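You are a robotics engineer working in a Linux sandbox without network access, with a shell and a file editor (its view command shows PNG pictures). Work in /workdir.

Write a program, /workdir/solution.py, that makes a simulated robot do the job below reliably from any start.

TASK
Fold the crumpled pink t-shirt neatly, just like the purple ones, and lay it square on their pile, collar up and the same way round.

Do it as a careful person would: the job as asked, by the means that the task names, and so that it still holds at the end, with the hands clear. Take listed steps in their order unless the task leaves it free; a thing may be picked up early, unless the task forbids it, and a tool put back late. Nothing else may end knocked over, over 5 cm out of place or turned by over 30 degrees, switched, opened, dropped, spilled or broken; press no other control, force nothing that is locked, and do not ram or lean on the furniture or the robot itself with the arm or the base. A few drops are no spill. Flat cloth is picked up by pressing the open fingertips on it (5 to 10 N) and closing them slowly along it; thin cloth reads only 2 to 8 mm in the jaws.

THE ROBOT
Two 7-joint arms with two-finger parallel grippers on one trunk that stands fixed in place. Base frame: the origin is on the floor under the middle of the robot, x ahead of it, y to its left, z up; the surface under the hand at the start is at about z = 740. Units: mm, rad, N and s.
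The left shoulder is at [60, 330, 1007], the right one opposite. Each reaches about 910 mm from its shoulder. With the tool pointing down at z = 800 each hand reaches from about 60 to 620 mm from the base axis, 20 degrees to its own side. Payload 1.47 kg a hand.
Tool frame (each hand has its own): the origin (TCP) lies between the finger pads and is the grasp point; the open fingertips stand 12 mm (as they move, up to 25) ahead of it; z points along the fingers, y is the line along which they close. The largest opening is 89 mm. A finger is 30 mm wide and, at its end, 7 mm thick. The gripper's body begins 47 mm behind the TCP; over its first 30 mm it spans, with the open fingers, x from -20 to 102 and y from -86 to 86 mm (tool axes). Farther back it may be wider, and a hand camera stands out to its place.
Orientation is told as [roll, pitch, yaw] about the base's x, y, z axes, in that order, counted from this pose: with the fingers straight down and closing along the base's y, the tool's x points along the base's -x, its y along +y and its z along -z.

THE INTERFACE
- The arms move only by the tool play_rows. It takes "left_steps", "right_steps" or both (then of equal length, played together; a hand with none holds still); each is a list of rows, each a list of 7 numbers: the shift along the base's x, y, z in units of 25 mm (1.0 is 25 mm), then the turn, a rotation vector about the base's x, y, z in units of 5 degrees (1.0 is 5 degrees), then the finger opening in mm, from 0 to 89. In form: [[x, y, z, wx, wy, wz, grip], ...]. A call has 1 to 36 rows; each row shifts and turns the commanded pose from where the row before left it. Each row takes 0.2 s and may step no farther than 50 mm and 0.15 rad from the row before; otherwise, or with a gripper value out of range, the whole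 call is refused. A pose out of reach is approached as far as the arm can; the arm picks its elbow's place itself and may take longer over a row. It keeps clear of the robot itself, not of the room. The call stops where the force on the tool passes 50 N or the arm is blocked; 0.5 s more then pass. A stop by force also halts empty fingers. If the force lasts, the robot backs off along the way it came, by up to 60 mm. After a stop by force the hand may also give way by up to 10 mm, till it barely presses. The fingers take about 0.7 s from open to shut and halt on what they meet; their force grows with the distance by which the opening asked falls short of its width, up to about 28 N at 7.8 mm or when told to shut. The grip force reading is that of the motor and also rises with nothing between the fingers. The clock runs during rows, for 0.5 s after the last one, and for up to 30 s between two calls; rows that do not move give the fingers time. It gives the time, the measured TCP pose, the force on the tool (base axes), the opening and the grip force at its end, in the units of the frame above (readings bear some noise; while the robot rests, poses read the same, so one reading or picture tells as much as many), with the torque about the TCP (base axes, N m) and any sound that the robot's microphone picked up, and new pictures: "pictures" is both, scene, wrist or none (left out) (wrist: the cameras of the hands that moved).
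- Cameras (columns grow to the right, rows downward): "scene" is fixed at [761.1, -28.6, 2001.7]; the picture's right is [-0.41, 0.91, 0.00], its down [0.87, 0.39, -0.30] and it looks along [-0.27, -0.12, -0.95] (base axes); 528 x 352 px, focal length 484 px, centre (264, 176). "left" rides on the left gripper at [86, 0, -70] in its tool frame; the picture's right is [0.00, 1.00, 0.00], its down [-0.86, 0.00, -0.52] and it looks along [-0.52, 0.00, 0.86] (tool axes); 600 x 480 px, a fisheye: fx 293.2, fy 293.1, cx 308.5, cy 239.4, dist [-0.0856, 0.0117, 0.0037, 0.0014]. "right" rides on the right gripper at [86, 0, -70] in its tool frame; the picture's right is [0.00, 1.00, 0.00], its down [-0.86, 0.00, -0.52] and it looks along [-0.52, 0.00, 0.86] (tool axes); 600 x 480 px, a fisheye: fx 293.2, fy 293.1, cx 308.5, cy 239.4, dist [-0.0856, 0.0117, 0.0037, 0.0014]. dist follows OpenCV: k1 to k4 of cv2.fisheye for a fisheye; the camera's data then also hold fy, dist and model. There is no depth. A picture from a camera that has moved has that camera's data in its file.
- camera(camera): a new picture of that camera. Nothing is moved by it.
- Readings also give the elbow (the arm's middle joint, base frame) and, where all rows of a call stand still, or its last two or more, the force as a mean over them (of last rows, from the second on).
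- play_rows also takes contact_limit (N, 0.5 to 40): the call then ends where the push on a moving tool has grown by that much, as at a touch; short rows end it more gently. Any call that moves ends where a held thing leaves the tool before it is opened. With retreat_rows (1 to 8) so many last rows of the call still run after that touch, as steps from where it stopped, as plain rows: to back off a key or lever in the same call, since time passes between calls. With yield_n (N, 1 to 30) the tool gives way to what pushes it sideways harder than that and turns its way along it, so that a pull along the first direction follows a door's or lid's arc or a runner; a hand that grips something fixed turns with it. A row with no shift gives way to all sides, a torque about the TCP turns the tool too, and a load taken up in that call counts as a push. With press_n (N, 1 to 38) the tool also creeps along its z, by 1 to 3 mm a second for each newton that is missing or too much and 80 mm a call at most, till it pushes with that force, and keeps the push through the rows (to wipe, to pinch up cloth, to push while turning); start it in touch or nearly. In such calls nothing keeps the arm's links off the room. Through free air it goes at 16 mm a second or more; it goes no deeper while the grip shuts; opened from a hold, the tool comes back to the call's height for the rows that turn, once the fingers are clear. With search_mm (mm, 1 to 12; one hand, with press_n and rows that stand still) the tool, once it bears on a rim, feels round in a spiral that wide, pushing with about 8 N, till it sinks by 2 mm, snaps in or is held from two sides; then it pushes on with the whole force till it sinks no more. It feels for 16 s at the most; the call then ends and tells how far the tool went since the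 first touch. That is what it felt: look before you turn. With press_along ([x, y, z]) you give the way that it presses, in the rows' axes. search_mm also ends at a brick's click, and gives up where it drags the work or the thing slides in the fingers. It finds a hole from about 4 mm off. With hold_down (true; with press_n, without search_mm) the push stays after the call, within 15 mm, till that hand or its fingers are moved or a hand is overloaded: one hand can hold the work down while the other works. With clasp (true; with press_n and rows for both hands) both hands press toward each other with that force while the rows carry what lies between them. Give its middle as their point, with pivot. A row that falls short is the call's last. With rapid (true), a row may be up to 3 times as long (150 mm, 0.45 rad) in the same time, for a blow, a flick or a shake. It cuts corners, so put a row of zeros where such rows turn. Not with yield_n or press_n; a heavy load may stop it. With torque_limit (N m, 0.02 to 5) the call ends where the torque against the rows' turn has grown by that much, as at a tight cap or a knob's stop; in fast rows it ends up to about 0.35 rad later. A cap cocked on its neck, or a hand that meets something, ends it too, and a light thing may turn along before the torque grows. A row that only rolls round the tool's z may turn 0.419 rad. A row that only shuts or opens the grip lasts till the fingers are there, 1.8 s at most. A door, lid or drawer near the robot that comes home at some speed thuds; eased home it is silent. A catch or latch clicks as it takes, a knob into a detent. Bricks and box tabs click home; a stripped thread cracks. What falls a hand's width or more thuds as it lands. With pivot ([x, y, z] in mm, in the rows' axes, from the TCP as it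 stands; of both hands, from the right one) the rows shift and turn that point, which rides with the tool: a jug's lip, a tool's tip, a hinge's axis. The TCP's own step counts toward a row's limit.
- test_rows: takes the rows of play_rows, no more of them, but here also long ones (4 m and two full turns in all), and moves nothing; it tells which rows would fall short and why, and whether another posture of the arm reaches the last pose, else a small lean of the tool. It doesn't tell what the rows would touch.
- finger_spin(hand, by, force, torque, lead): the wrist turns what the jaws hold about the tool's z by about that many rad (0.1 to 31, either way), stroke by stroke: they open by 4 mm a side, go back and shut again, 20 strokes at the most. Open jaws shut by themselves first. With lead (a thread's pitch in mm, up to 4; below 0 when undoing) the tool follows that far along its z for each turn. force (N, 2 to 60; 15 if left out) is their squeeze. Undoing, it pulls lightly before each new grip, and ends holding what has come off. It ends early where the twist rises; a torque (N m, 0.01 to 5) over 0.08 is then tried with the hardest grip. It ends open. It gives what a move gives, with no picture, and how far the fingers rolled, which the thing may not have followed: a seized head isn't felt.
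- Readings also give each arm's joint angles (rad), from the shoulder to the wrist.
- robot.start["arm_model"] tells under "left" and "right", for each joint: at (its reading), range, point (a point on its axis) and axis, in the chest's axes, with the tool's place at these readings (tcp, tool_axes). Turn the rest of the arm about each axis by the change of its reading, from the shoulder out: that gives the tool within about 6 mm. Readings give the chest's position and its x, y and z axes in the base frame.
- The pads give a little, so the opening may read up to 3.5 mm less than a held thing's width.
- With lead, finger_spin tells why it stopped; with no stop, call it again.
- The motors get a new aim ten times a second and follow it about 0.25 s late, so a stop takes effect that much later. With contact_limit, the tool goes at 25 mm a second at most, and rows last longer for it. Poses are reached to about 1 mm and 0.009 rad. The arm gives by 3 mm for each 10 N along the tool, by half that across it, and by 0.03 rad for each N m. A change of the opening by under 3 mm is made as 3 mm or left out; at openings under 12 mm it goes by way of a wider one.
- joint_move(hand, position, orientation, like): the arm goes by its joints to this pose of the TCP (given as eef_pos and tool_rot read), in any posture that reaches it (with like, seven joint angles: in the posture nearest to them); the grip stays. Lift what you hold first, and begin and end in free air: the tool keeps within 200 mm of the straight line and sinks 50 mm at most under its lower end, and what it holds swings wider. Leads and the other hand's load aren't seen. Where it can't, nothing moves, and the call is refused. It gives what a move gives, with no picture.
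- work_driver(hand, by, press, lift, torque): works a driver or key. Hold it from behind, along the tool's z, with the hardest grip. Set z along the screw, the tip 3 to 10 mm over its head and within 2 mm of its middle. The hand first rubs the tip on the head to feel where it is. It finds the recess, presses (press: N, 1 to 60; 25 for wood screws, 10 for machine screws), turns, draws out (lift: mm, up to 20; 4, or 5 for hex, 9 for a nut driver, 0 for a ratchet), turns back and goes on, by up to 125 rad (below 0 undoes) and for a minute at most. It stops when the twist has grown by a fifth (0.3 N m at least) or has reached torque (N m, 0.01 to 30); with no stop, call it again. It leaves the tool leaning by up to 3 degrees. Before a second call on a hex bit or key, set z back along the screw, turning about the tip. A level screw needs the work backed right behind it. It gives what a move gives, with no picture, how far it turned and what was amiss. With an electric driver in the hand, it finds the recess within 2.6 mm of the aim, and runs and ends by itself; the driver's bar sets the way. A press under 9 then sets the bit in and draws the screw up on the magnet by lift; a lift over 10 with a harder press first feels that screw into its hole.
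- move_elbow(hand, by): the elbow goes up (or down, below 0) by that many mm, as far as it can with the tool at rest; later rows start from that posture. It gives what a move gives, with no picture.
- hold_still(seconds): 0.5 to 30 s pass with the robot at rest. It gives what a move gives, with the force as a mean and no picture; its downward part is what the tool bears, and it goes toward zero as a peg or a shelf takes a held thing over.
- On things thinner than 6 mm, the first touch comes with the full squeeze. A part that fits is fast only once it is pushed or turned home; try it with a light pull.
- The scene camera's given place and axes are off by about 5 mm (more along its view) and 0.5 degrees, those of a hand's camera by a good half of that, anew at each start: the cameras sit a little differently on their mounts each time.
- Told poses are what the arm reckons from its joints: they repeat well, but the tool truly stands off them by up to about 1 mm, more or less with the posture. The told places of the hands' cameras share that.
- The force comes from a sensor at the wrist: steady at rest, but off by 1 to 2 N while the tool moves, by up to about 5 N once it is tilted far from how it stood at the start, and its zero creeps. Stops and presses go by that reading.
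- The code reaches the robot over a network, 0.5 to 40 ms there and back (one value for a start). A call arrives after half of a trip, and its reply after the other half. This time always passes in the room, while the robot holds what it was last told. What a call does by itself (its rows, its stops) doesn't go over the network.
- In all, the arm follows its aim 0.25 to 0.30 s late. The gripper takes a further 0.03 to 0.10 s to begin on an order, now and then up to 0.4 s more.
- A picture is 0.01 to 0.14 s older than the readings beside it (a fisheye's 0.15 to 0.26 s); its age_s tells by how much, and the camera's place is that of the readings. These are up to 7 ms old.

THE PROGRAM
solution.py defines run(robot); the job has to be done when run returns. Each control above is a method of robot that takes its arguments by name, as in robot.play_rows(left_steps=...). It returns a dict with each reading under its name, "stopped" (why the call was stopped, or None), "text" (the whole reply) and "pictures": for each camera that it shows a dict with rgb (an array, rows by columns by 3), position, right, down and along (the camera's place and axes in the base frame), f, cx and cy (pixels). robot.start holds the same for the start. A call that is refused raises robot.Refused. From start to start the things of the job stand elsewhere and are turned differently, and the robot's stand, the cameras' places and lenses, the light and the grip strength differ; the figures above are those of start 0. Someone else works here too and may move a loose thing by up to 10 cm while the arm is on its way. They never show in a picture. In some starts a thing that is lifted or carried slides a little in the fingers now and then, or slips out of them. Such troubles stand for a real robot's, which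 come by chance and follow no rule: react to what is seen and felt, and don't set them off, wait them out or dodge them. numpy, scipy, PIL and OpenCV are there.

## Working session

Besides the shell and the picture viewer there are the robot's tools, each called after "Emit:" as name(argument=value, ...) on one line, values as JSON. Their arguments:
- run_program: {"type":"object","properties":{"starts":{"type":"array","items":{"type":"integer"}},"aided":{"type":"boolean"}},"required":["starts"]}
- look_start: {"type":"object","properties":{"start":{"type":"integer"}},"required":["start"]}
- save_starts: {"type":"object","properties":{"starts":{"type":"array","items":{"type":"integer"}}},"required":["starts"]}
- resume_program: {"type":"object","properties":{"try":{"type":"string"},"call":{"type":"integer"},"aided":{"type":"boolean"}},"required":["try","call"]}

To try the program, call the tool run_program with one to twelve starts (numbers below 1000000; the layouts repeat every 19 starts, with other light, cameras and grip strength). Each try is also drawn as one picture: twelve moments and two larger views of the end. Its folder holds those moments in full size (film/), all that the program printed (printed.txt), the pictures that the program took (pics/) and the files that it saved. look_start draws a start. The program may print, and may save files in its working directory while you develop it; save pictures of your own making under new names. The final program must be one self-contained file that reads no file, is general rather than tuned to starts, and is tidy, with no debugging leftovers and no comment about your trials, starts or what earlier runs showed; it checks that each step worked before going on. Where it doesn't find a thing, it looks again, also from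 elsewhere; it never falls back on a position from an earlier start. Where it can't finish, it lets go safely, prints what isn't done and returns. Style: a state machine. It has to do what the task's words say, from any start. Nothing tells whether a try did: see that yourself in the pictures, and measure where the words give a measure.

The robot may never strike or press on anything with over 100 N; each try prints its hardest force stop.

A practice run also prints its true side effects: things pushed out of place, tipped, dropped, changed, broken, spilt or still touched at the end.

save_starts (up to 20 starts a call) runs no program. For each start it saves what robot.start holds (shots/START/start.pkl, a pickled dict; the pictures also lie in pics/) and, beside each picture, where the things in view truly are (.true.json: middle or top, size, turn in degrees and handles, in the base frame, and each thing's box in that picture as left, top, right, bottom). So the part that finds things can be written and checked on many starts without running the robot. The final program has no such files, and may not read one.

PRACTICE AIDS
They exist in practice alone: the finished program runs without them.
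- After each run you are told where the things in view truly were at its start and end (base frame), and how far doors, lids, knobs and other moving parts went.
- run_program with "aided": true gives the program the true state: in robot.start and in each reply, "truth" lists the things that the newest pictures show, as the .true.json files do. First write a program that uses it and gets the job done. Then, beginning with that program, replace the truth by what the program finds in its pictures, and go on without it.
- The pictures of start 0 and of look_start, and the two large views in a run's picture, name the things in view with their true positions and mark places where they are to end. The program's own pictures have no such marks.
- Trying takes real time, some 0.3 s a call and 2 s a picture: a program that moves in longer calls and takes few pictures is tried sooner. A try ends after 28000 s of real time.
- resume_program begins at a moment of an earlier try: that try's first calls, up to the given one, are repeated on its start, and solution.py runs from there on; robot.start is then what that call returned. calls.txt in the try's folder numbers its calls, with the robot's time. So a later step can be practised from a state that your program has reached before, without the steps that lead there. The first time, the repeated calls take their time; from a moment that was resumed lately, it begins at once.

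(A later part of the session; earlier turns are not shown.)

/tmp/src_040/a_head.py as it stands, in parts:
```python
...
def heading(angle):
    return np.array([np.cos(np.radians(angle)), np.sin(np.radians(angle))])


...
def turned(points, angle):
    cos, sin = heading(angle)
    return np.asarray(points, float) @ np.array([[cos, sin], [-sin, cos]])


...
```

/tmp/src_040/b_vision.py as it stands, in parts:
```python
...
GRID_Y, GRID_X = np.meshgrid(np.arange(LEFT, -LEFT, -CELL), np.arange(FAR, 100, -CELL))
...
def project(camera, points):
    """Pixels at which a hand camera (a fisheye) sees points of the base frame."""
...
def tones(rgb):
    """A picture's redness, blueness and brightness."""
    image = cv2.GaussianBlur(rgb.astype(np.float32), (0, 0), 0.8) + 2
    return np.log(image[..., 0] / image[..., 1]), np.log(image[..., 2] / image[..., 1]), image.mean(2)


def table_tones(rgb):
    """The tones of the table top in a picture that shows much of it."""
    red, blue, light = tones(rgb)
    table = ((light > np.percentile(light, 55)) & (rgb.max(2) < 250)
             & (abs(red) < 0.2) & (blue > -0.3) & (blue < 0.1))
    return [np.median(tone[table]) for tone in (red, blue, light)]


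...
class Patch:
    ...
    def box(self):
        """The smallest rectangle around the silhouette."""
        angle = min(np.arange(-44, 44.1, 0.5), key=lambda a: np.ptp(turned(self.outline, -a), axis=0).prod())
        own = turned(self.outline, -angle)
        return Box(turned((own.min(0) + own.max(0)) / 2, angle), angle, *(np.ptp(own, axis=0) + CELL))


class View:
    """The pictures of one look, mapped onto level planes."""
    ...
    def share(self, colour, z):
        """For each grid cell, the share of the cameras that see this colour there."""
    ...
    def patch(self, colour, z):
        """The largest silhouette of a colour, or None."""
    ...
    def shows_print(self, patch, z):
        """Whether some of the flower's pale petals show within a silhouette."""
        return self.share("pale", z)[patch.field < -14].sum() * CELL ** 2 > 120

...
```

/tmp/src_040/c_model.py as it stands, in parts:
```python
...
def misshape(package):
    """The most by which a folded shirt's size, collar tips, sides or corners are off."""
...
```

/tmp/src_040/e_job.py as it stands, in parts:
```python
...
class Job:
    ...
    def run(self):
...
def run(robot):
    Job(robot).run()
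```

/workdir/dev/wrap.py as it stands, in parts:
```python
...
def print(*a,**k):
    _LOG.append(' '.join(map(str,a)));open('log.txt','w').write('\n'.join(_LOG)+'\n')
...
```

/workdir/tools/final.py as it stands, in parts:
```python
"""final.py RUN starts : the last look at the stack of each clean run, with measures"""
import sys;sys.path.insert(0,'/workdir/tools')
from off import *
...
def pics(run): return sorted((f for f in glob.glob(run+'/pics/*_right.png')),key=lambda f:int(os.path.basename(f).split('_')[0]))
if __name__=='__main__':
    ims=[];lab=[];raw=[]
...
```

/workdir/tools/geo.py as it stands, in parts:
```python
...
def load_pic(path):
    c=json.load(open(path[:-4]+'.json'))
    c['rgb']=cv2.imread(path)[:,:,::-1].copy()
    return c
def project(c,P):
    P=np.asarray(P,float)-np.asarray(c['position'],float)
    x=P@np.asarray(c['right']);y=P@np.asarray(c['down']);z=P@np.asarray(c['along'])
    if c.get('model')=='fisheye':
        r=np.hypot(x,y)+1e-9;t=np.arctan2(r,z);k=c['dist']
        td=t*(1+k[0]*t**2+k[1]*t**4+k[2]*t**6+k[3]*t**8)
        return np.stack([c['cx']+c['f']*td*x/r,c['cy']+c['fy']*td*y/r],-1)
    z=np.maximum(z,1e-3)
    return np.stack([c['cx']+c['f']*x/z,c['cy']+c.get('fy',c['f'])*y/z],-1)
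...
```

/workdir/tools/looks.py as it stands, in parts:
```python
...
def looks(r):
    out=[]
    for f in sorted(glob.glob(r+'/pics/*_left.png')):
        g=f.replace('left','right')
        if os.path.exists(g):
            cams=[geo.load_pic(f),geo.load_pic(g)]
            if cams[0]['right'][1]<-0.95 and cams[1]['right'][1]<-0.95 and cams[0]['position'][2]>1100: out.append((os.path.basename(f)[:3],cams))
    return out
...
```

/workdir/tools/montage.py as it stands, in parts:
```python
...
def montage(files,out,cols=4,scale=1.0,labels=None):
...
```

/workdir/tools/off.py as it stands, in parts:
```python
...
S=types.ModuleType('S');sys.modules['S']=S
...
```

```bash
cd /workdir; cat tools/off.py tools/geo.py tools/montage.py; cat > /tmp/collect.py <<'E'
import sys;sys.path.insert(0,'/workdir/tools')
from final import *
import pickle
from multiprocessing import Pool
def one(run):
    out=[]
    F=pics(run)
    if len(F)<3: return out
    T=S.table_tones(geo.load_pic(F[1])['rgb'])
    for f in F:
        if os.path.exists(f.replace('_right','_left')): continue
        c=geo.load_pic(f)
        if c['position'][2]<1100: continue
        v=S.View([c],[T]);p=v.patch('pink',S.PACKAGE_TOP)
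        if p is None or p.area>52000 or p.area<30000: continue
        q=v.patch('purple',S.PILE_TOP-6)
        if q is not None: continue
        if not v.shows_print(p,S.PACKAGE_TOP): continue
        m=S.misshape(p)
        if m>40: continue
        out.append((run.split('/')[-1].replace('_start','s')+' '+os.path.basename(f).split('_')[0],f,T,m))
    return out
if __name__=='__main__':
    runs=sorted(glob.glob('/workdir/runs/03[1689]_start*')+glob.glob('/workdir/runs/040_start*'))
    with Pool(4) as P: R=sum(P.map(one,runs),[])
    pickle.dump(R,open('/tmp/looks.pkl','wb'));print(len(R))
E
nproc; time python /tmp/collect.py
```

```text
"""offline access to the program's vision on saved pictures"""
import sys,glob,os;sys.path.insert(0,'/workdir/tools')
import geo,numpy as np,cv2,types
from looks import looks
from montage import montage
S=types.ModuleType('S');sys.modules['S']=S
exec(''.join(open(f).read() for f in sorted(glob.glob('/workdir/src/*.py'))),S.__dict__)
def views(r):
    L=looks(r);T=[S.table_tones(c['rgb']) for c in L[0][1]]
    return [(n,S.View(c,T)) for n,c in L],T
import numpy as np, cv2, json, pickle
def load_pic(path):
    c=json.load(open(path[:-4]+'.json'))
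    c['rgb']=cv2.imread(path)[:,:,::-1].copy()
    return c
def project(c,P):
    P=np.asarray(P,float)-np.asarray(c['position'],float)
    x=P@np.asarray(c['right']);y=P@np.asarray(c['down']);z=P@np.asarray(c['along'])
    if c.get('model')=='fisheye':
        r=np.hypot(x,y)+1e-9;t=np.arctan2(r,z);k=c['dist']
        td=t*(1+k[0]*t**2+k[1]*t**4+k[2]*t**6+k[3]*t**8)
        return np.stack([c['cx']+c['f']*td*x/r,c['cy']+c['fy']*td*y/r],-1)
    z=np.maximum(z,1e-3)
    return np.stack([c['cx']+c['f']*x/z,c['cy']+c.get('fy',c['f'])*y/z],-1)
def ray(c,uv):
    uv=np.asarray(uv,float)
    x=(uv[...,0]-c['cx'])/c['f'];y=(uv[...,1]-c['cy'])/c.get('fy',c['f'])
    if c.get('model')=='fisheye':
        td=np.hypot(x,y)+1e-9;t=td.copy();k=c['dist']
        for _ in range(12):
            t=t-(t*(1+k[0]*t**2+k[1]*t**4+k[2]*t**6+k[3]*t**8)-td)/(1+3*k[0]*t**2+5*k[1]*t**4+7*k[2]*t**6+9*k[3]*t**8)
        x,y,z=np.sin(t)*x/td,np.sin(t)*y/td,np.cos(t)
    else: z=np.ones_like(x)
    d=x[...,None]*np.asarray(c['right'])+y[...,None]*np.asarray(c['down'])+z[...,None]*np.asarray(c['along'])
    return d/np.linalg.norm(d,axis=-1,keepdims=True)
def on_plane(c,uv,z):
    d=ray(c,uv);p=np.asarray(c['position'],float)
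    return p+d*((z-p[2])/d[...,2])[...,None]
def topview(c,z=740,xr=(100,1150),yr=(-700,800),res=1.5,grid=True):
    # x up, y left
    xs=np.arange(xr[1],xr[0],-res);ys=np.arange(yr[1],yr[0],-res)
    Y,X=np.meshgrid(ys,xs)
    uv=project(c,np.stack([X,Y,np.full_like(X,z)],-1)).astype(np.float32)
    im=cv2.remap(np.ascontiguousarray(c['rgb'][:,:,::-1]),uv[...,0],uv[...,1],cv2.INTER_CUBIC)
    if grid:
        for x in range(int(np.ceil(xr[0]/100)*100),int(xr[1]),100):
            r=int((xr[1]-x)/res)
            cv2.putText(im,str(x),(0,r),0,0.4,(0,255,255),1)
            for y in range(int(np.ceil(yr[0]/100)*100),int(yr[1]),100):
                cc=int((yr[1]-y)/res); cv2.drawMarker(im,(cc,r),(0,255,255),cv2.MARKER_CROSS,5,1)
        for y in range(int(np.ceil(yr[0]/100)*100),int(yr[1]),100):
            cv2.putText(im,str(y),(int((yr[1]-y)/res)-12,im.shape[0]-3),0,0.4,(0,255,255),1)
    return im
import sys,cv2,numpy as np
def montage(files,out,cols=4,scale=1.0,labels=None):
    ims=[cv2.imread(f) if isinstance(f,str) else f for f in files]
    ims=[cv2.resize(i,None,fx=scale,fy=scale,interpolation=cv2.INTER_AREA if scale<1 else cv2.INTER_CUBIC) for i in ims]
    h=max(i.shape[0] for i in ims);w=max(i.shape[1] for i in ims)
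    rows=(len(ims)+cols-1)//cols
    M=np.zeros((rows*h,cols*w,3),np.uint8)
    for k,i in enumerate(ims):
        r,c=divmod(k,cols);M[r*h:r*h+i.shape[0],c*w:c*w+i.shape[1]]=i
        t=labels[k] if labels else (files[k][-28:] if isinstance(files[k],str) else str(k))
        cv2.putText(M,t,(c*w+3,r*h+14),0,0.45,(0,0,0),3);cv2.putText(M,t,(c*w+3,r*h+14),0,0.45,(0,255,255),1)
    cv2.imwrite(out,M)
if __name__=='__main__':
    montage(sys.argv[4:],sys.argv[1],int(sys.argv[2]),float(sys.argv[3]))
2
138
real	0m37.476s
user	0m58.759s
sys	0m8.943s
```

```bash
cd /workdir; cat > /tmp/crease.py <<'E'
import sys;sys.path.insert(0,'/workdir/tools')
from off import *
import pickle
R=pickle.load(open('/tmp/looks.pkl','rb'))
def flat(c,b,res=1.0):
    a,s=np.meshgrid(np.arange(130,-130,-res),np.arange(110,-110,-res),indexing='ij')
    P=b.centre+S.turned(np.dstack([a,s]),b.angle)
    u,v=S.project(c,np.dstack([P,np.full_like(a,S.PACKAGE_TOP)]))
    return cv2.remap(c['rgb'],u.astype(np.float32),v.astype(np.float32),cv2.INTER_CUBIC)
D=[]
for n,f,T,m in R:
    c=geo.load_pic(f);v=S.View([c],[T]);p=v.patch('pink',S.PACKAGE_TOP);b=p.box()
    D.append((n,m,b,flat(c,b)))
pickle.dump([(n,m,(b.centre,b.angle,b.length,b.width),i) for n,m,b,i in D],open('/tmp/flat.pkl','wb'))
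first=[d for d in D if d[2].centre[0]<740]
# the first look after each lay
sel=[];prev=None
for d in D:
    run=d[0].split()[0];k=int(d[0].split()[1])
    if prev is None or prev[0]!=run or k-prev[1]>40: sel.append(d)
    prev=(run,k)
print(len(sel))
for j in range(0,len(sel),32):
    s=sel[j:j+32]
    montage([d[3][:,:,::-1].copy() for d in s],f'/workdir/view/c{j//32}.png',8,1,[f'{d[0]} {d[1]:.0f}' for d in s])
E
python /tmp/crease.py
```

```text
63
```

View /workdir/view/c0.png

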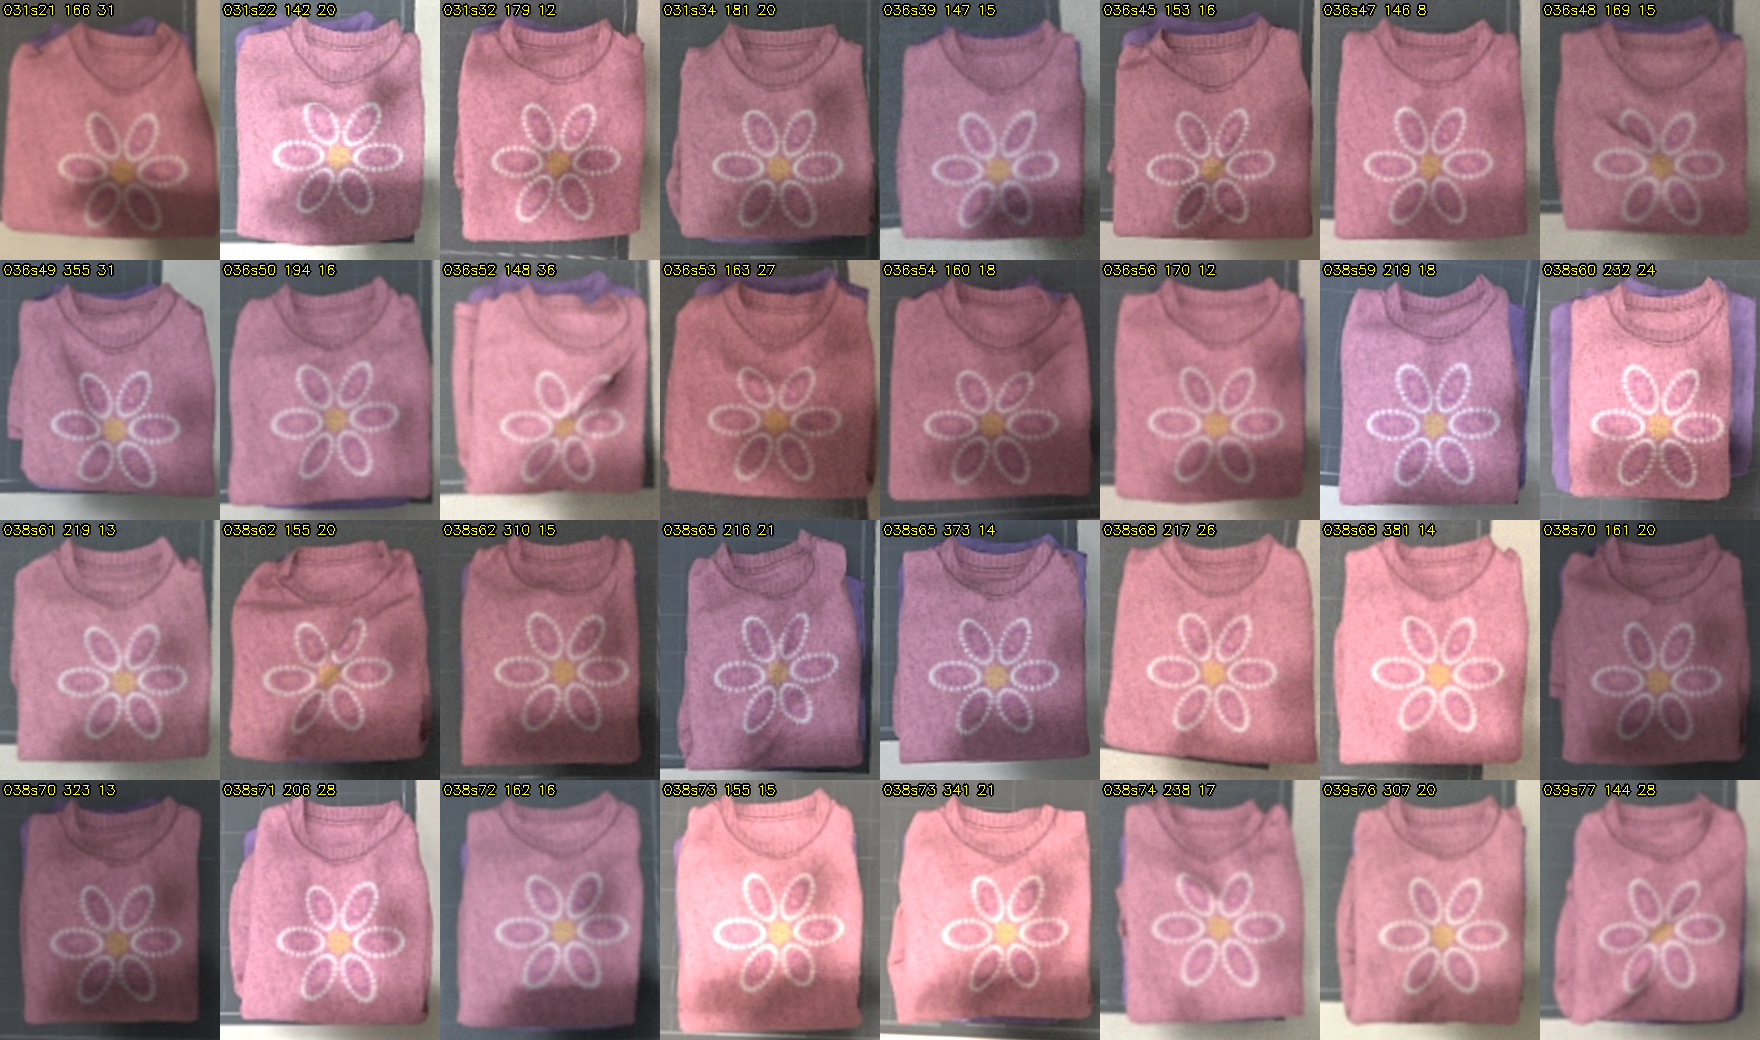

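View /workdir/view/c1.png

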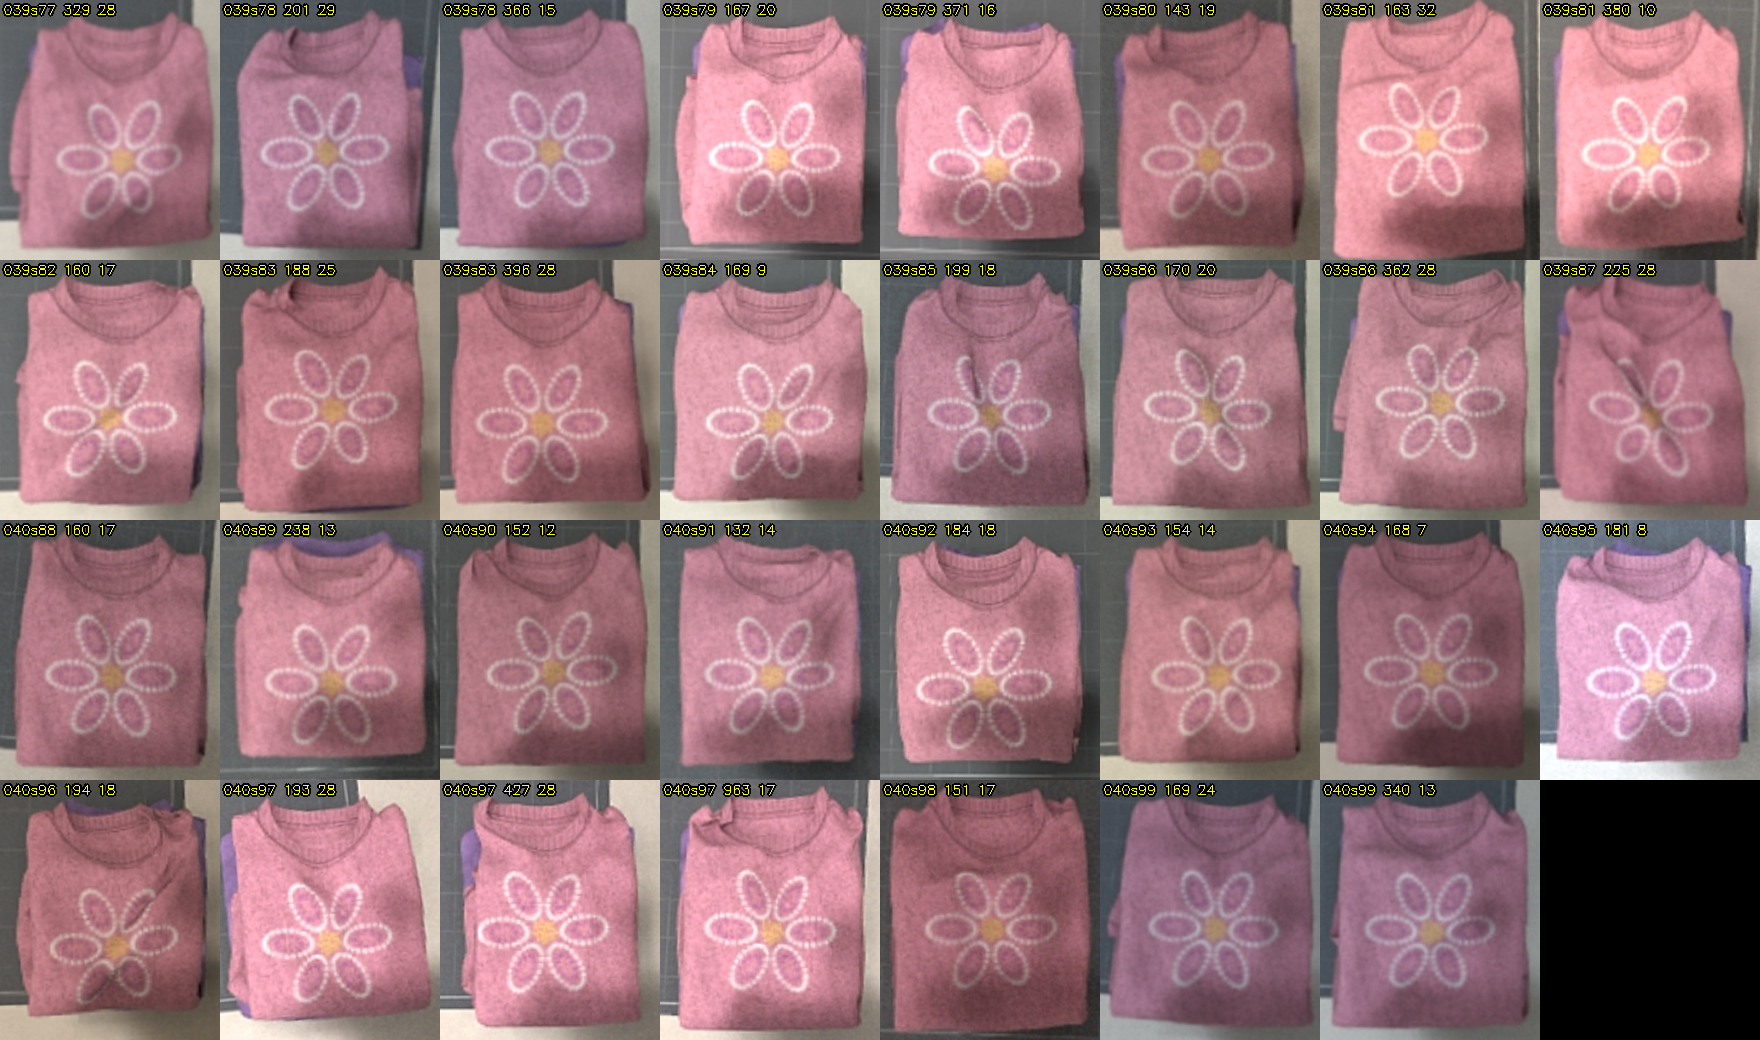

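```bash
cd /workdir; cat > /tmp/pale.py <<'E'
import sys;sys.path.insert(0,'/workdir/tools')
from off import *
import pickle
R=pickle.load(open('/tmp/looks.pkl','rb'))
D=[]
for n,f,T,m in R:
    c=geo.load_pic(f);v=S.View([c],[T]);p=v.patch('pink',S.PACKAGE_TOP);b=p.box()
    sh=v.share('pale',S.PACKAGE_TOP)
    k=(p.field<-14)&(sh>0.02)
    D.append((n,m,(b.centre,b.angle,b.length,b.width),np.c_[S.GRID_X[k],S.GRID_Y[k],sh[k]]))
pickle.dump(D,open('/tmp/pale.pkl','wb'))
E
python /tmp/pale.py
cat > /tmp/pale2.py <<'E'
import sys;sys.path.insert(0,'/workdir/tools')
from off import *
import pickle
from scipy.optimize import least_squares
D=pickle.load(open('/tmp/pale.pkl','rb'));Fl=pickle.load(open('/tmp/flat.pkl','rb'))
ims=[];lab=[]
for d in D[::4][:32]:
    n,m,(c,a,l,w),P=d
    own=S.turned(P[:,:2]-c,-a);im=np.zeros((260,220,3),np.uint8)
    for (x,y),s in zip(own,P[:,2]): cv2.circle(im,(int(110-y),int(130-x)),1,(255,255,255) if s>0.5 else (0,0,255) if s>0.35 else (60,60,60),-1)
    ims.append(im);lab.append(n)
montage(ims,'/workdir/view/m.png',8,1,lab)
E
python /tmp/pale2.py
```

```text
(no output)
```

View /workdir/view/m.png

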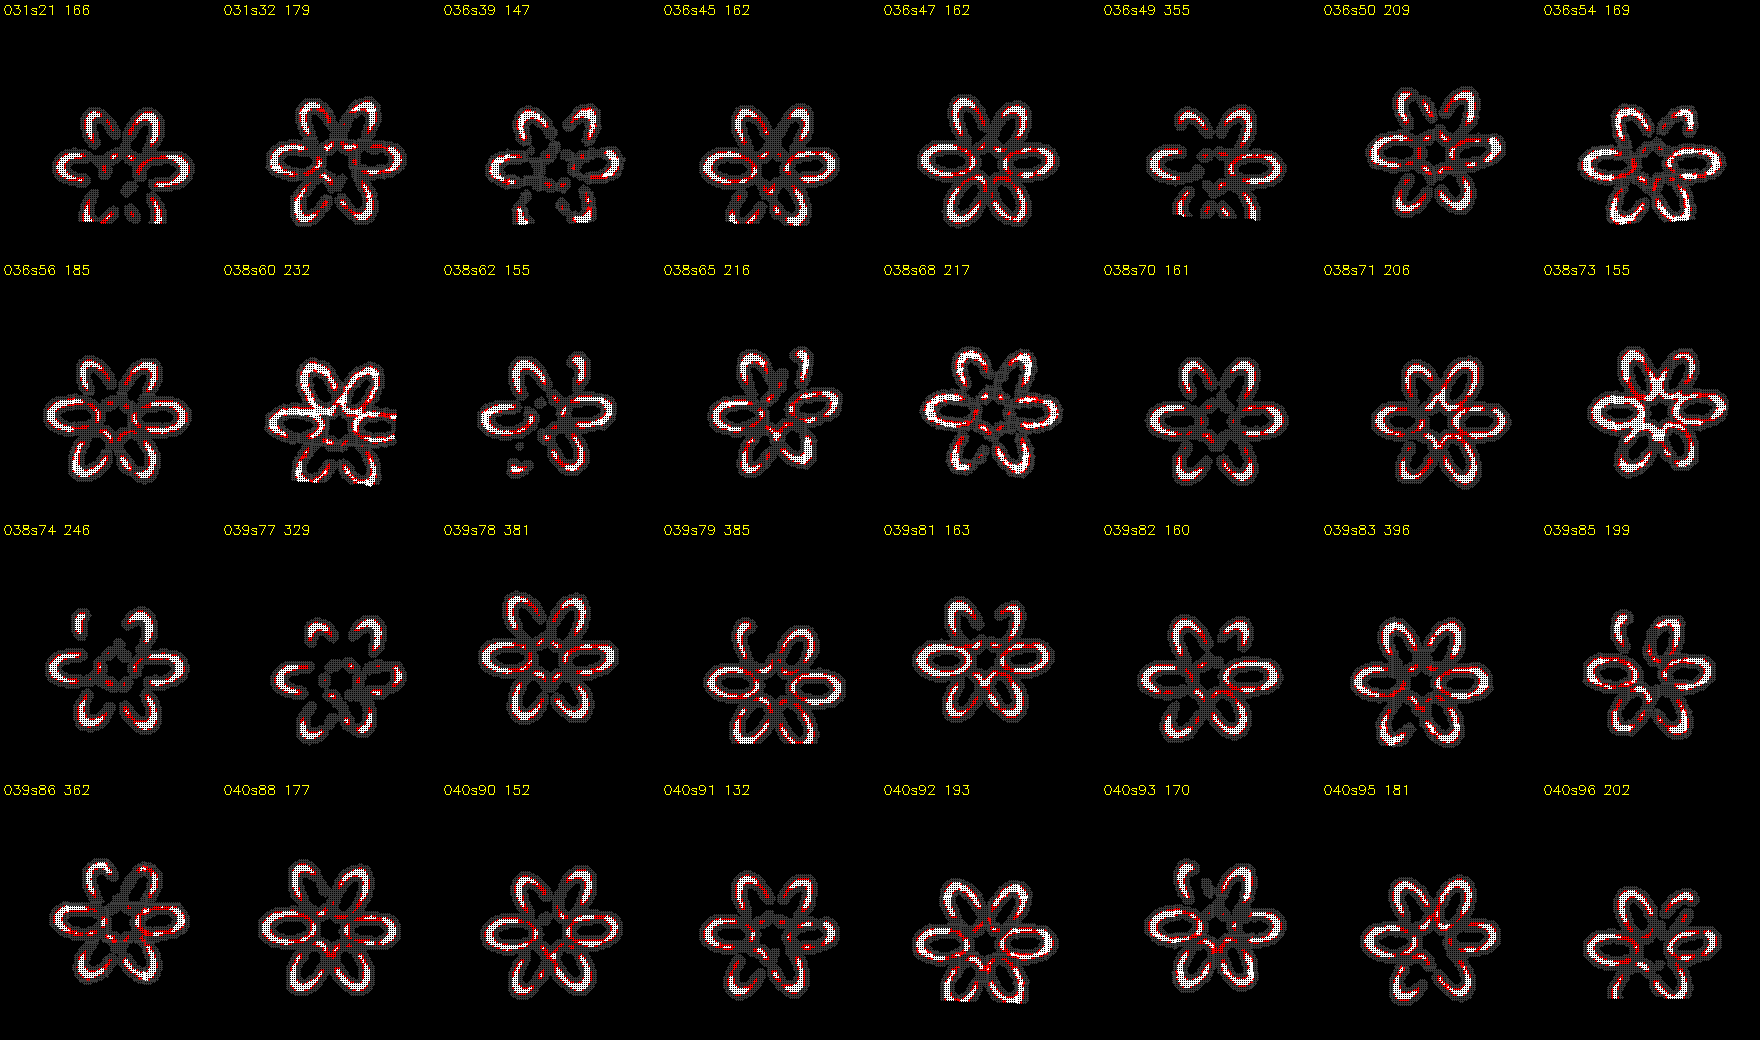

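```bash
cd /workdir; cat > /tmp/sym.py <<'E'
import sys;sys.path.insert(0,'/workdir/tools')
from off import *
import pickle
from scipy.ndimage import map_coordinates,gaussian_filter
Fl=pickle.load(open('/tmp/flat.pkl','rb'))
def score(im,blur=1.5,r0=18,r1=68,search=3):
    red,blue,light=S.tones(im)
    hp=gaussian_filter(red,blur)-gaussian_filter(red,7)
    b=gaussian_filter(blue,4);b[:100]=9;b[200:]=9;b[:,:70]=9;b[:,150:]=9
    c=np.array(np.unravel_index(np.argmin(b),b.shape),float)
    r,t=np.meshgrid(np.arange(r0,r1,2.),np.radians(np.arange(-30,330,2.)+0))
    best=None
    for d in [(i,j) for i in range(-search,search+1) for j in range(-search,search+1)]:
        v=map_coordinates(hp,[c[0]+d[0]+r*np.sin(t),c[1]+d[1]+r*np.cos(t)],order=1,mode='nearest').reshape(6,-1)
        v=v-v.mean(1,keepdims=True);v/=np.linalg.norm(v,axis=1,keepdims=True)
        C=v@v.T;s=(C.sum(1)-1)/5
        if best is None or s.mean()>best.mean(): best=s
    return best
if __name__=='__main__':
    out=[]
    for n,m,b,im in Fl:
        s=score(im);out.append((s.min(),s.mean(),n,m,im))
    out.sort(key=lambda o:o[0])
    for o in out: print(f'{o[2]}:{o[0]:.2f}/{o[1]:.2f}',end='  ')
    montage([o[4][:,:,::-1].copy() for o in out[:32]],'/workdir/view/m.png',8,1,[f'{o[2]} {o[0]:.2f} {o[1]:.2f}' for o in out[:32]])
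E
python /tmp/sym.py
```

```text
036s52 148:-0.10/0.15  039s87 225:0.12/0.22  039s77 144:0.21/0.33  040s96 209:0.22/0.33  039s84 184:0.23/0.49  039s85 214:0.25/0.38  040s96 202:0.26/0.32  040s96 194:0.27/0.34  039s85 199:0.29/0.49  040s90 161:0.30/0.42  040s97 976:0.32/0.56  039s85 207:0.33/0.49  039s82 176:0.33/0.46  031s22 152:0.37/0.49  039s84 169:0.38/0.44  038s65 216:0.40/0.49  039s84 177:0.40/0.46  038s62 155:0.41/0.46  031s32 188:0.42/0.50  039s86 170:0.45/0.65  036s45 153:0.51/0.61  036s39 156:0.51/0.68  036s49 355:0.51/0.67  039s82 160:0.51/0.57  039s81 387:0.51/0.65  036s49 362:0.51/0.68  036s45 169:0.51/0.63  040s90 169:0.52/0.59  036s48 184:0.52/0.59  036s45 162:0.52/0.61  040s90 176:0.53/0.66  039s82 168:0.53/0.57  039s81 380:0.54/0.62  039s77 329:0.55/0.66  038s68 395:0.56/0.74  039s81 394:0.57/0.65  036s48 177:0.57/0.71  040s91 141:0.57/0.70  039s83 188:0.57/0.69  040s91 132:0.57/0.69  039s86 362:0.59/0.76  040s90 152:0.60/0.69  036s39 147:0.60/0.69  036s50 209:0.61/0.67  036s56 185:0.61/0.70  036s48 169:0.62/0.70  040s93 170:0.63/0.75  031s22 142:0.63/0.72  040s99 347:0.63/0.80  040s97 970:0.63/0.73  040s97 963:0.63/0.75  036s54 160:0.63/0.74  031s22 145:0.63/0.71  036s50 202:0.64/0.72  040s95 189:0.64/0.78  038s73 341:0.65/0.71  040s91 148:0.66/0.72  040s88 177:0.66/0.77  031s32 179:0.66/0.76  039s78 381:0.67/0.74  036s54 169:0.67/0.73  036s50 194:0.67/0.75  036s47 162:0.68/0.73  031s32 181:0.68/0.77  038s73 155:0.68/0.75  038s73 349:0.69/0.74  036s47 146:0.69/0.77  040s99 340:0.69/0.78  036s39 163:0.70/0.76  040s97 193:0.71/0.79  040s99 354:0.71/0.79  036s54 176:0.71/0.78  038s62 318:0.72/0.80  038s72 162:0.72/0.79  036s47 155:0.72/0.76  039s81 163:0.73/0.81  036s53 163:0.73/0.82  038s59 236:0.73/0.79  039s79 379:0.74/0.80  038s62 310:0.74/0.82  036s56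 170:0.74/0.82  038s71 206:0.74/0.81  040s93 163:0.74/0.79  039s79 167:0.75/0.81  039s79 371:0.75/0.81  040s95 181:0.75/0.79  031s21 166:0.75/0.79  040s88 170:0.76/0.87  039s80 159:0.76/0.82  031s34 181:0.76/0.83  038s72 171:0.76/0.81  038s68 381:0.76/0.81  038s74 238:0.77/0.82  036s56 178:0.77/0.84  038s70 161:0.78/0.82  039s76 307:0.78/0.83  040s93 154:0.78/0.81  039s79 385:0.79/0.86  038s74 252:0.79/0.85  038s74 246:0.79/0.82  040s92 193:0.79/0.87  040s97 427:0.80/0.88  040s99 169:0.81/0.88  038s60 232:0.81/0.87  038s68 389:0.81/0.85  039s78 201:0.81/0.84  040s98 151:0.82/0.88  038s62 325:0.82/0.88  038s59 219:0.82/0.85  038s72 178:0.82/0.87  038s59 227:0.83/0.87  040s89 246:0.83/0.88  039s80 152:0.83/0.86  038s70 337:0.83/0.89  040s92 184:0.83/0.88  040s88 160:0.83/0.87  038s68 217:0.83/0.86  040s95 196:0.84/0.86  040s89 238:0.84/0.88  039s80 143:0.84/0.86  040s98 167:0.84/0.88  040s92 200:0.84/0.89  038s70 323:0.84/0.89  038s70 330:0.85/0.90  040s98 160:0.85/0.89  038s65 373:0.86/0.88  040s89 253:0.86/0.89  038s65 387:0.86/0.89  038s65 380:0.87/0.89  039s78 366:0.87/0.89  038s61 219:0.88/0.91  039s78 374:0.88/0.91  039s83 396:0.89/0.92  038s61 234:0.90/0.93  038s61 227:0.90/0.93  040s94 176:0.90/0.92  040s94 168:0.91/0.92  040s94 185:0.94/0.95  
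```

View /workdir/view/m.png

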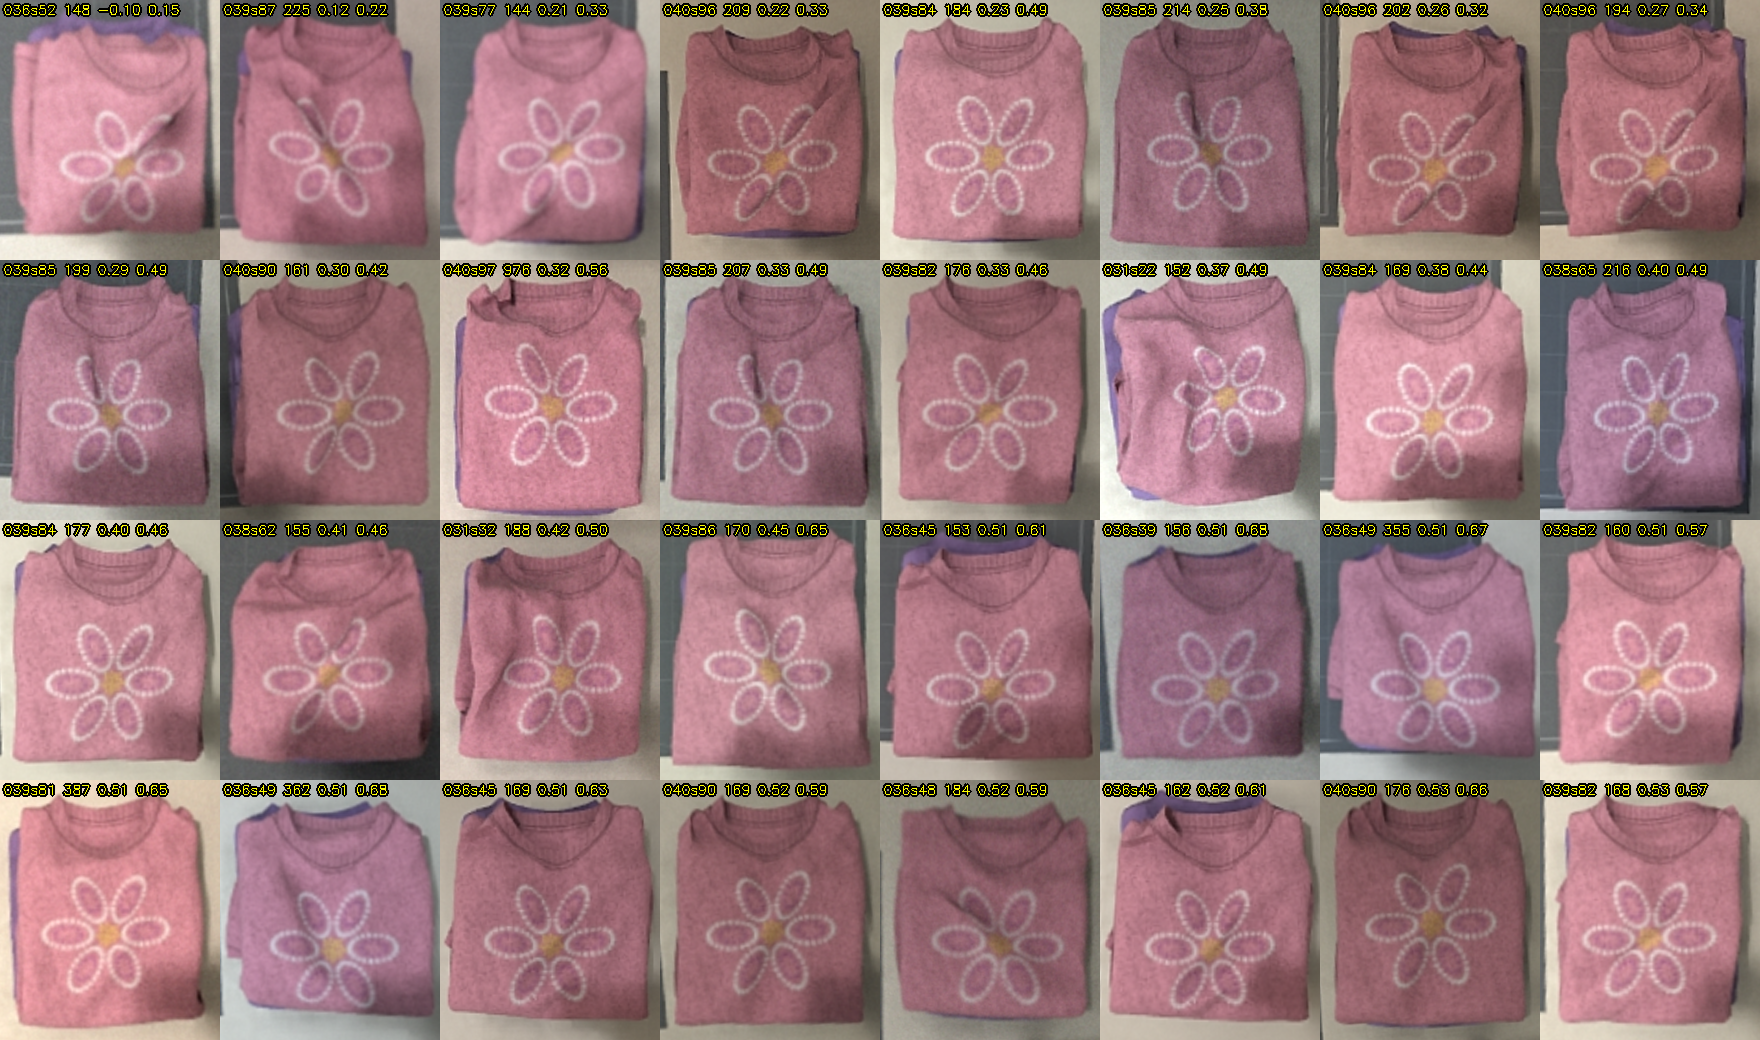

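```bash
cd /workdir; cat > /tmp/pet.py <<'E'
import sys;sys.path.insert(0,'/workdir/tools')
from off import *
import pickle
from scipy.ndimage import map_coordinates,gaussian_filter
Fl=pickle.load(open('/tmp/flat.pkl','rb'))
def ring(angle,a,b,w):
    y,x=np.mgrid[-30:31,-30:31];p=S.turned(np.dstack([x,y]),-angle)
    r=np.hypot(p[...,0]/a,p[...,1]/b)+1e-6
    g=np.hypot(p[...,0]/a**2,p[...,1]/b**2)/r+1e-6
    d=(r-1)/g
    return np.exp(-(d/w)**2/2).astype(np.float32),(d<6).astype(np.float32)
def score(im,a=22,b=12,w=2.5,chan='red',widths=None):
    red,blue,light=S.tones(im)
    f={'red':-red,'light':np.log(light),'both':np.log(light)-red,'green':np.log(im[...,1]+2.)}[chan].astype(np.float32)
    bl=gaussian_filter(blue,4);bl[:100]=9;bl[200:]=9;bl[:,:70]=9;bl[:,150:]=9
    c=np.array(np.unravel_index(np.argmin(bl),bl.shape))[::-1]+40
    f=cv2.copyMakeBorder(f,40,40,40,40,cv2.BORDER_REPLICATE)
    out=[]
    for k in range(6):
        x,y=np.round(c+41*S.heading(60*k)).astype(int);win=f[y-40:y+41,x-40:x+41]
        def best(b):
            return max(cv2.matchTemplate(win,t,cv2.TM_CCOEFF_NORMED,mask=m).max() for t,m in (ring(60*k+d,a,b,w) for d in (-12,-6,0,6,12)))
        out.append(best(b) if widths is None else widths[np.argmax([best(x) for x in widths])])
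    return np.array(out)
if __name__=='__main__':
    good=[d for d in Fl if d[0] in('040s94 168','038s61 219','040s89 238','040s92 184')]
    for chan in('red','both'):
      for a in(20,21,22,23):
        print(chan,a,[round(float(np.mean([score(d[3],a,b,chan=chan).mean() for d in good])),2) for b in(11,12,13,14)])
E
time python /tmp/pet.py
```

```text
red 20 [0.54, 0.62, 0.68, 0.71]
red 21 [0.57, 0.67, 0.74, 0.76]
red 22 [0.62, 0.74, 0.81, 0.81]
red 23 [0.68, 0.8, 0.85, 0.84]
both 20 [0.49, 0.55, 0.6, 0.62]
both 21 [0.51, 0.6, 0.66, 0.67]
both 22 [0.55, 0.65, 0.72, 0.72]
both 23 [0.6, 0.71, 0.76, 0.75]
real	0m9.327s
user	0m9.212s
sys	0m0.061s
```

```bash
cd /workdir; cat > /tmp/pet2.py <<'E'
import sys;sys.path.insert(0,'/tmp')
from pet import *
good=[d for d in Fl if d[0] in('040s94 168','038s61 219','040s89 238','040s92 184')]
for a in(23,24,25,26):
    print(a,[round(float(np.mean([score(d[3],a,b).mean() for d in good])),2) for b in(12,13,14)])
out=[]
for n,m,b,im in Fl:
    s=np.sort(score(im,24,13));out.append((s[0],s[1],s[-1],n,m,im))
out.sort(key=lambda o:o[0])
for o in out: print(f'{o[3]}:{o[0]:.2f}/{o[1]:.2f}/{o[2]:.2f}',end='  ')
montage([o[5][:,:,::-1].copy() for o in out[:32]],'/workdir/view/m.png',8,1,[f'{o[3]} {o[0]:.2f} {o[1]:.2f}' for o in out[:32]])
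E
time python /tmp/pet2.py
```

```text
23 [0.8, 0.85, 0.84]
24 [0.82, 0.86, 0.83]
25 [0.8, 0.83, 0.8]
26 [0.77, 0.78, 0.73]
039s87 225:0.29/0.41/0.88  031s22 152:0.30/0.55/0.77  036s52 148:0.37/0.65/0.86  040s96 209:0.45/0.74/0.90  038s62 155:0.46/0.50/0.89  040s96 202:0.46/0.65/0.90  040s96 194:0.48/0.63/0.89  039s85 207:0.49/0.76/0.90  039s85 214:0.50/0.81/0.91  039s85 199:0.50/0.74/0.88  040s90 161:0.50/0.75/0.88  039s81 380:0.52/0.69/0.91  039s77 329:0.53/0.62/0.87  038s65 216:0.54/0.64/0.90  038s73 341:0.54/0.58/0.82  038s73 155:0.55/0.69/0.92  039s81 163:0.55/0.77/0.90  039s77 144:0.55/0.68/0.84  039s82 176:0.62/0.80/0.88  038s73 349:0.64/0.70/0.85  040s90 176:0.65/0.85/0.90  036s50 202:0.65/0.80/0.90  040s97 976:0.65/0.70/0.90  036s48 184:0.66/0.80/0.88  036s39 147:0.66/0.73/0.86  039s82 160:0.66/0.79/0.88  039s82 168:0.66/0.80/0.88  039s83 188:0.66/0.79/0.89  036s54 160:0.67/0.81/0.89  031s32 188:0.67/0.74/0.85  038s74 246:0.68/0.80/0.88  039s81 387:0.68/0.79/0.90  036s50 194:0.68/0.80/0.90  036s54 169:0.69/0.82/0.89  040s91 132:0.69/0.73/0.88  036s48 169:0.69/0.74/0.88  038s71 206:0.69/0.78/0.87  036s48 177:0.70/0.72/0.89  038s74 238:0.70/0.79/0.88  040s97 193:0.70/0.84/0.90  036s50 209:0.70/0.81/0.88  039s84 169:0.70/0.75/0.90  036s49 355:0.70/0.71/0.88  036s39 156:0.70/0.72/0.88  038s74 252:0.71/0.74/0.88  039s81 394:0.71/0.78/0.90  031s22 145:0.71/0.77/0.85  040s91 141:0.72/0.75/0.88  036s49 362:0.72/0.73/0.88  039s78 201:0.72/0.82/0.89  040s90 169:0.73/0.78/0.90  040s93 170:0.73/0.77/0.89  039s84 177:0.73/0.77/0.89  040s91 148:0.73/0.77/0.90  039s79 371:0.74/0.82/0.88  036s39 163:0.74/0.79/0.91  040s99 340:0.74/0.78/0.88  036s45 153:0.75/0.78/0.89  039s86 170:0.75/0.79/0.89  031s22 142:0.75/0.80/0.88  039s76 307:0.75/0.79/0.84  039s79 379:0.75/0.84/0.87  036s53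 163:0.75/0.81/0.89  040s97 970:0.76/0.82/0.91  040s97 963:0.76/0.82/0.90  040s95 181:0.76/0.78/0.90  036s45 162:0.76/0.80/0.89  038s59 236:0.76/0.80/0.89  039s79 167:0.77/0.77/0.87  040s95 189:0.77/0.82/0.90  040s99 347:0.77/0.81/0.88  040s98 151:0.77/0.84/0.89  039s79 385:0.77/0.85/0.91  039s84 184:0.77/0.81/0.89  036s54 176:0.78/0.82/0.89  038s68 395:0.78/0.83/0.89  039s78 366:0.78/0.82/0.89  039s78 374:0.78/0.81/0.89  040s99 354:0.79/0.80/0.91  039s86 362:0.79/0.80/0.91  036s56 185:0.79/0.83/0.89  038s68 381:0.79/0.82/0.88  036s45 169:0.79/0.80/0.89  038s61 219:0.79/0.82/0.86  031s21 166:0.79/0.82/0.88  040s93 163:0.79/0.80/0.92  040s99 169:0.79/0.84/0.88  040s98 160:0.80/0.86/0.91  040s92 200:0.80/0.87/0.89  040s94 168:0.80/0.86/0.89  038s70 161:0.81/0.83/0.89  038s65 373:0.81/0.84/0.90  038s68 217:0.81/0.85/0.89  040s90 152:0.81/0.82/0.90  040s93 154:0.81/0.81/0.90  040s88 177:0.81/0.84/0.88  040s97 427:0.81/0.86/0.90  031s34 181:0.81/0.85/0.89  040s95 196:0.81/0.82/0.90  036s56 170:0.81/0.83/0.87  036s47 155:0.82/0.86/0.91  038s68 389:0.82/0.84/0.89  031s32 179:0.82/0.85/0.90  031s32 181:0.82/0.85/0.90  039s80 143:0.82/0.83/0.88  038s72 162:0.82/0.82/0.86  038s61 227:0.83/0.84/0.86  039s80 152:0.83/0.86/0.90  038s62 325:0.83/0.87/0.90  038s61 234:0.83/0.85/0.88  040s98 167:0.83/0.88/0.90  038s70 323:0.83/0.85/0.89  038s72 171:0.83/0.84/0.86  040s94 176:0.83/0.87/0.91  038s65 380:0.84/0.84/0.91  038s72 178:0.84/0.86/0.88  038s60 232:0.84/0.85/0.87  039s80 159:0.84/0.84/0.90  036s47 146:0.84/0.84/0.89  038s62 318:0.84/0.87/0.88  038s70 330:0.85/0.87/0.88  038s62 310:0.85/0.85/0.87  036s56 178:0.85/0.85/0.88  039s78 381:0.85/0.85/0.89  040s92 184:0.85/0.87/0.88  038s65 387:0.85/0.85/0.90  036s47 162:0.85/0.86/0.89  040s89 238:0.85/0.86/0.90  039s83 396:0.85/0.87/0.90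  038s70 337:0.85/0.86/0.90  038s59 219:0.85/0.86/0.88  038s59 227:0.85/0.88/0.89  040s89 246:0.86/0.87/0.89  040s88 160:0.86/0.88/0.89  040s88 170:0.87/0.88/0.90  040s92 193:0.87/0.88/0.88  040s94 185:0.87/0.88/0.90  040s89 253:0.87/0.88/0.90  
real	0m12.886s
user	0m12.790s
sys	0m0.072s
```

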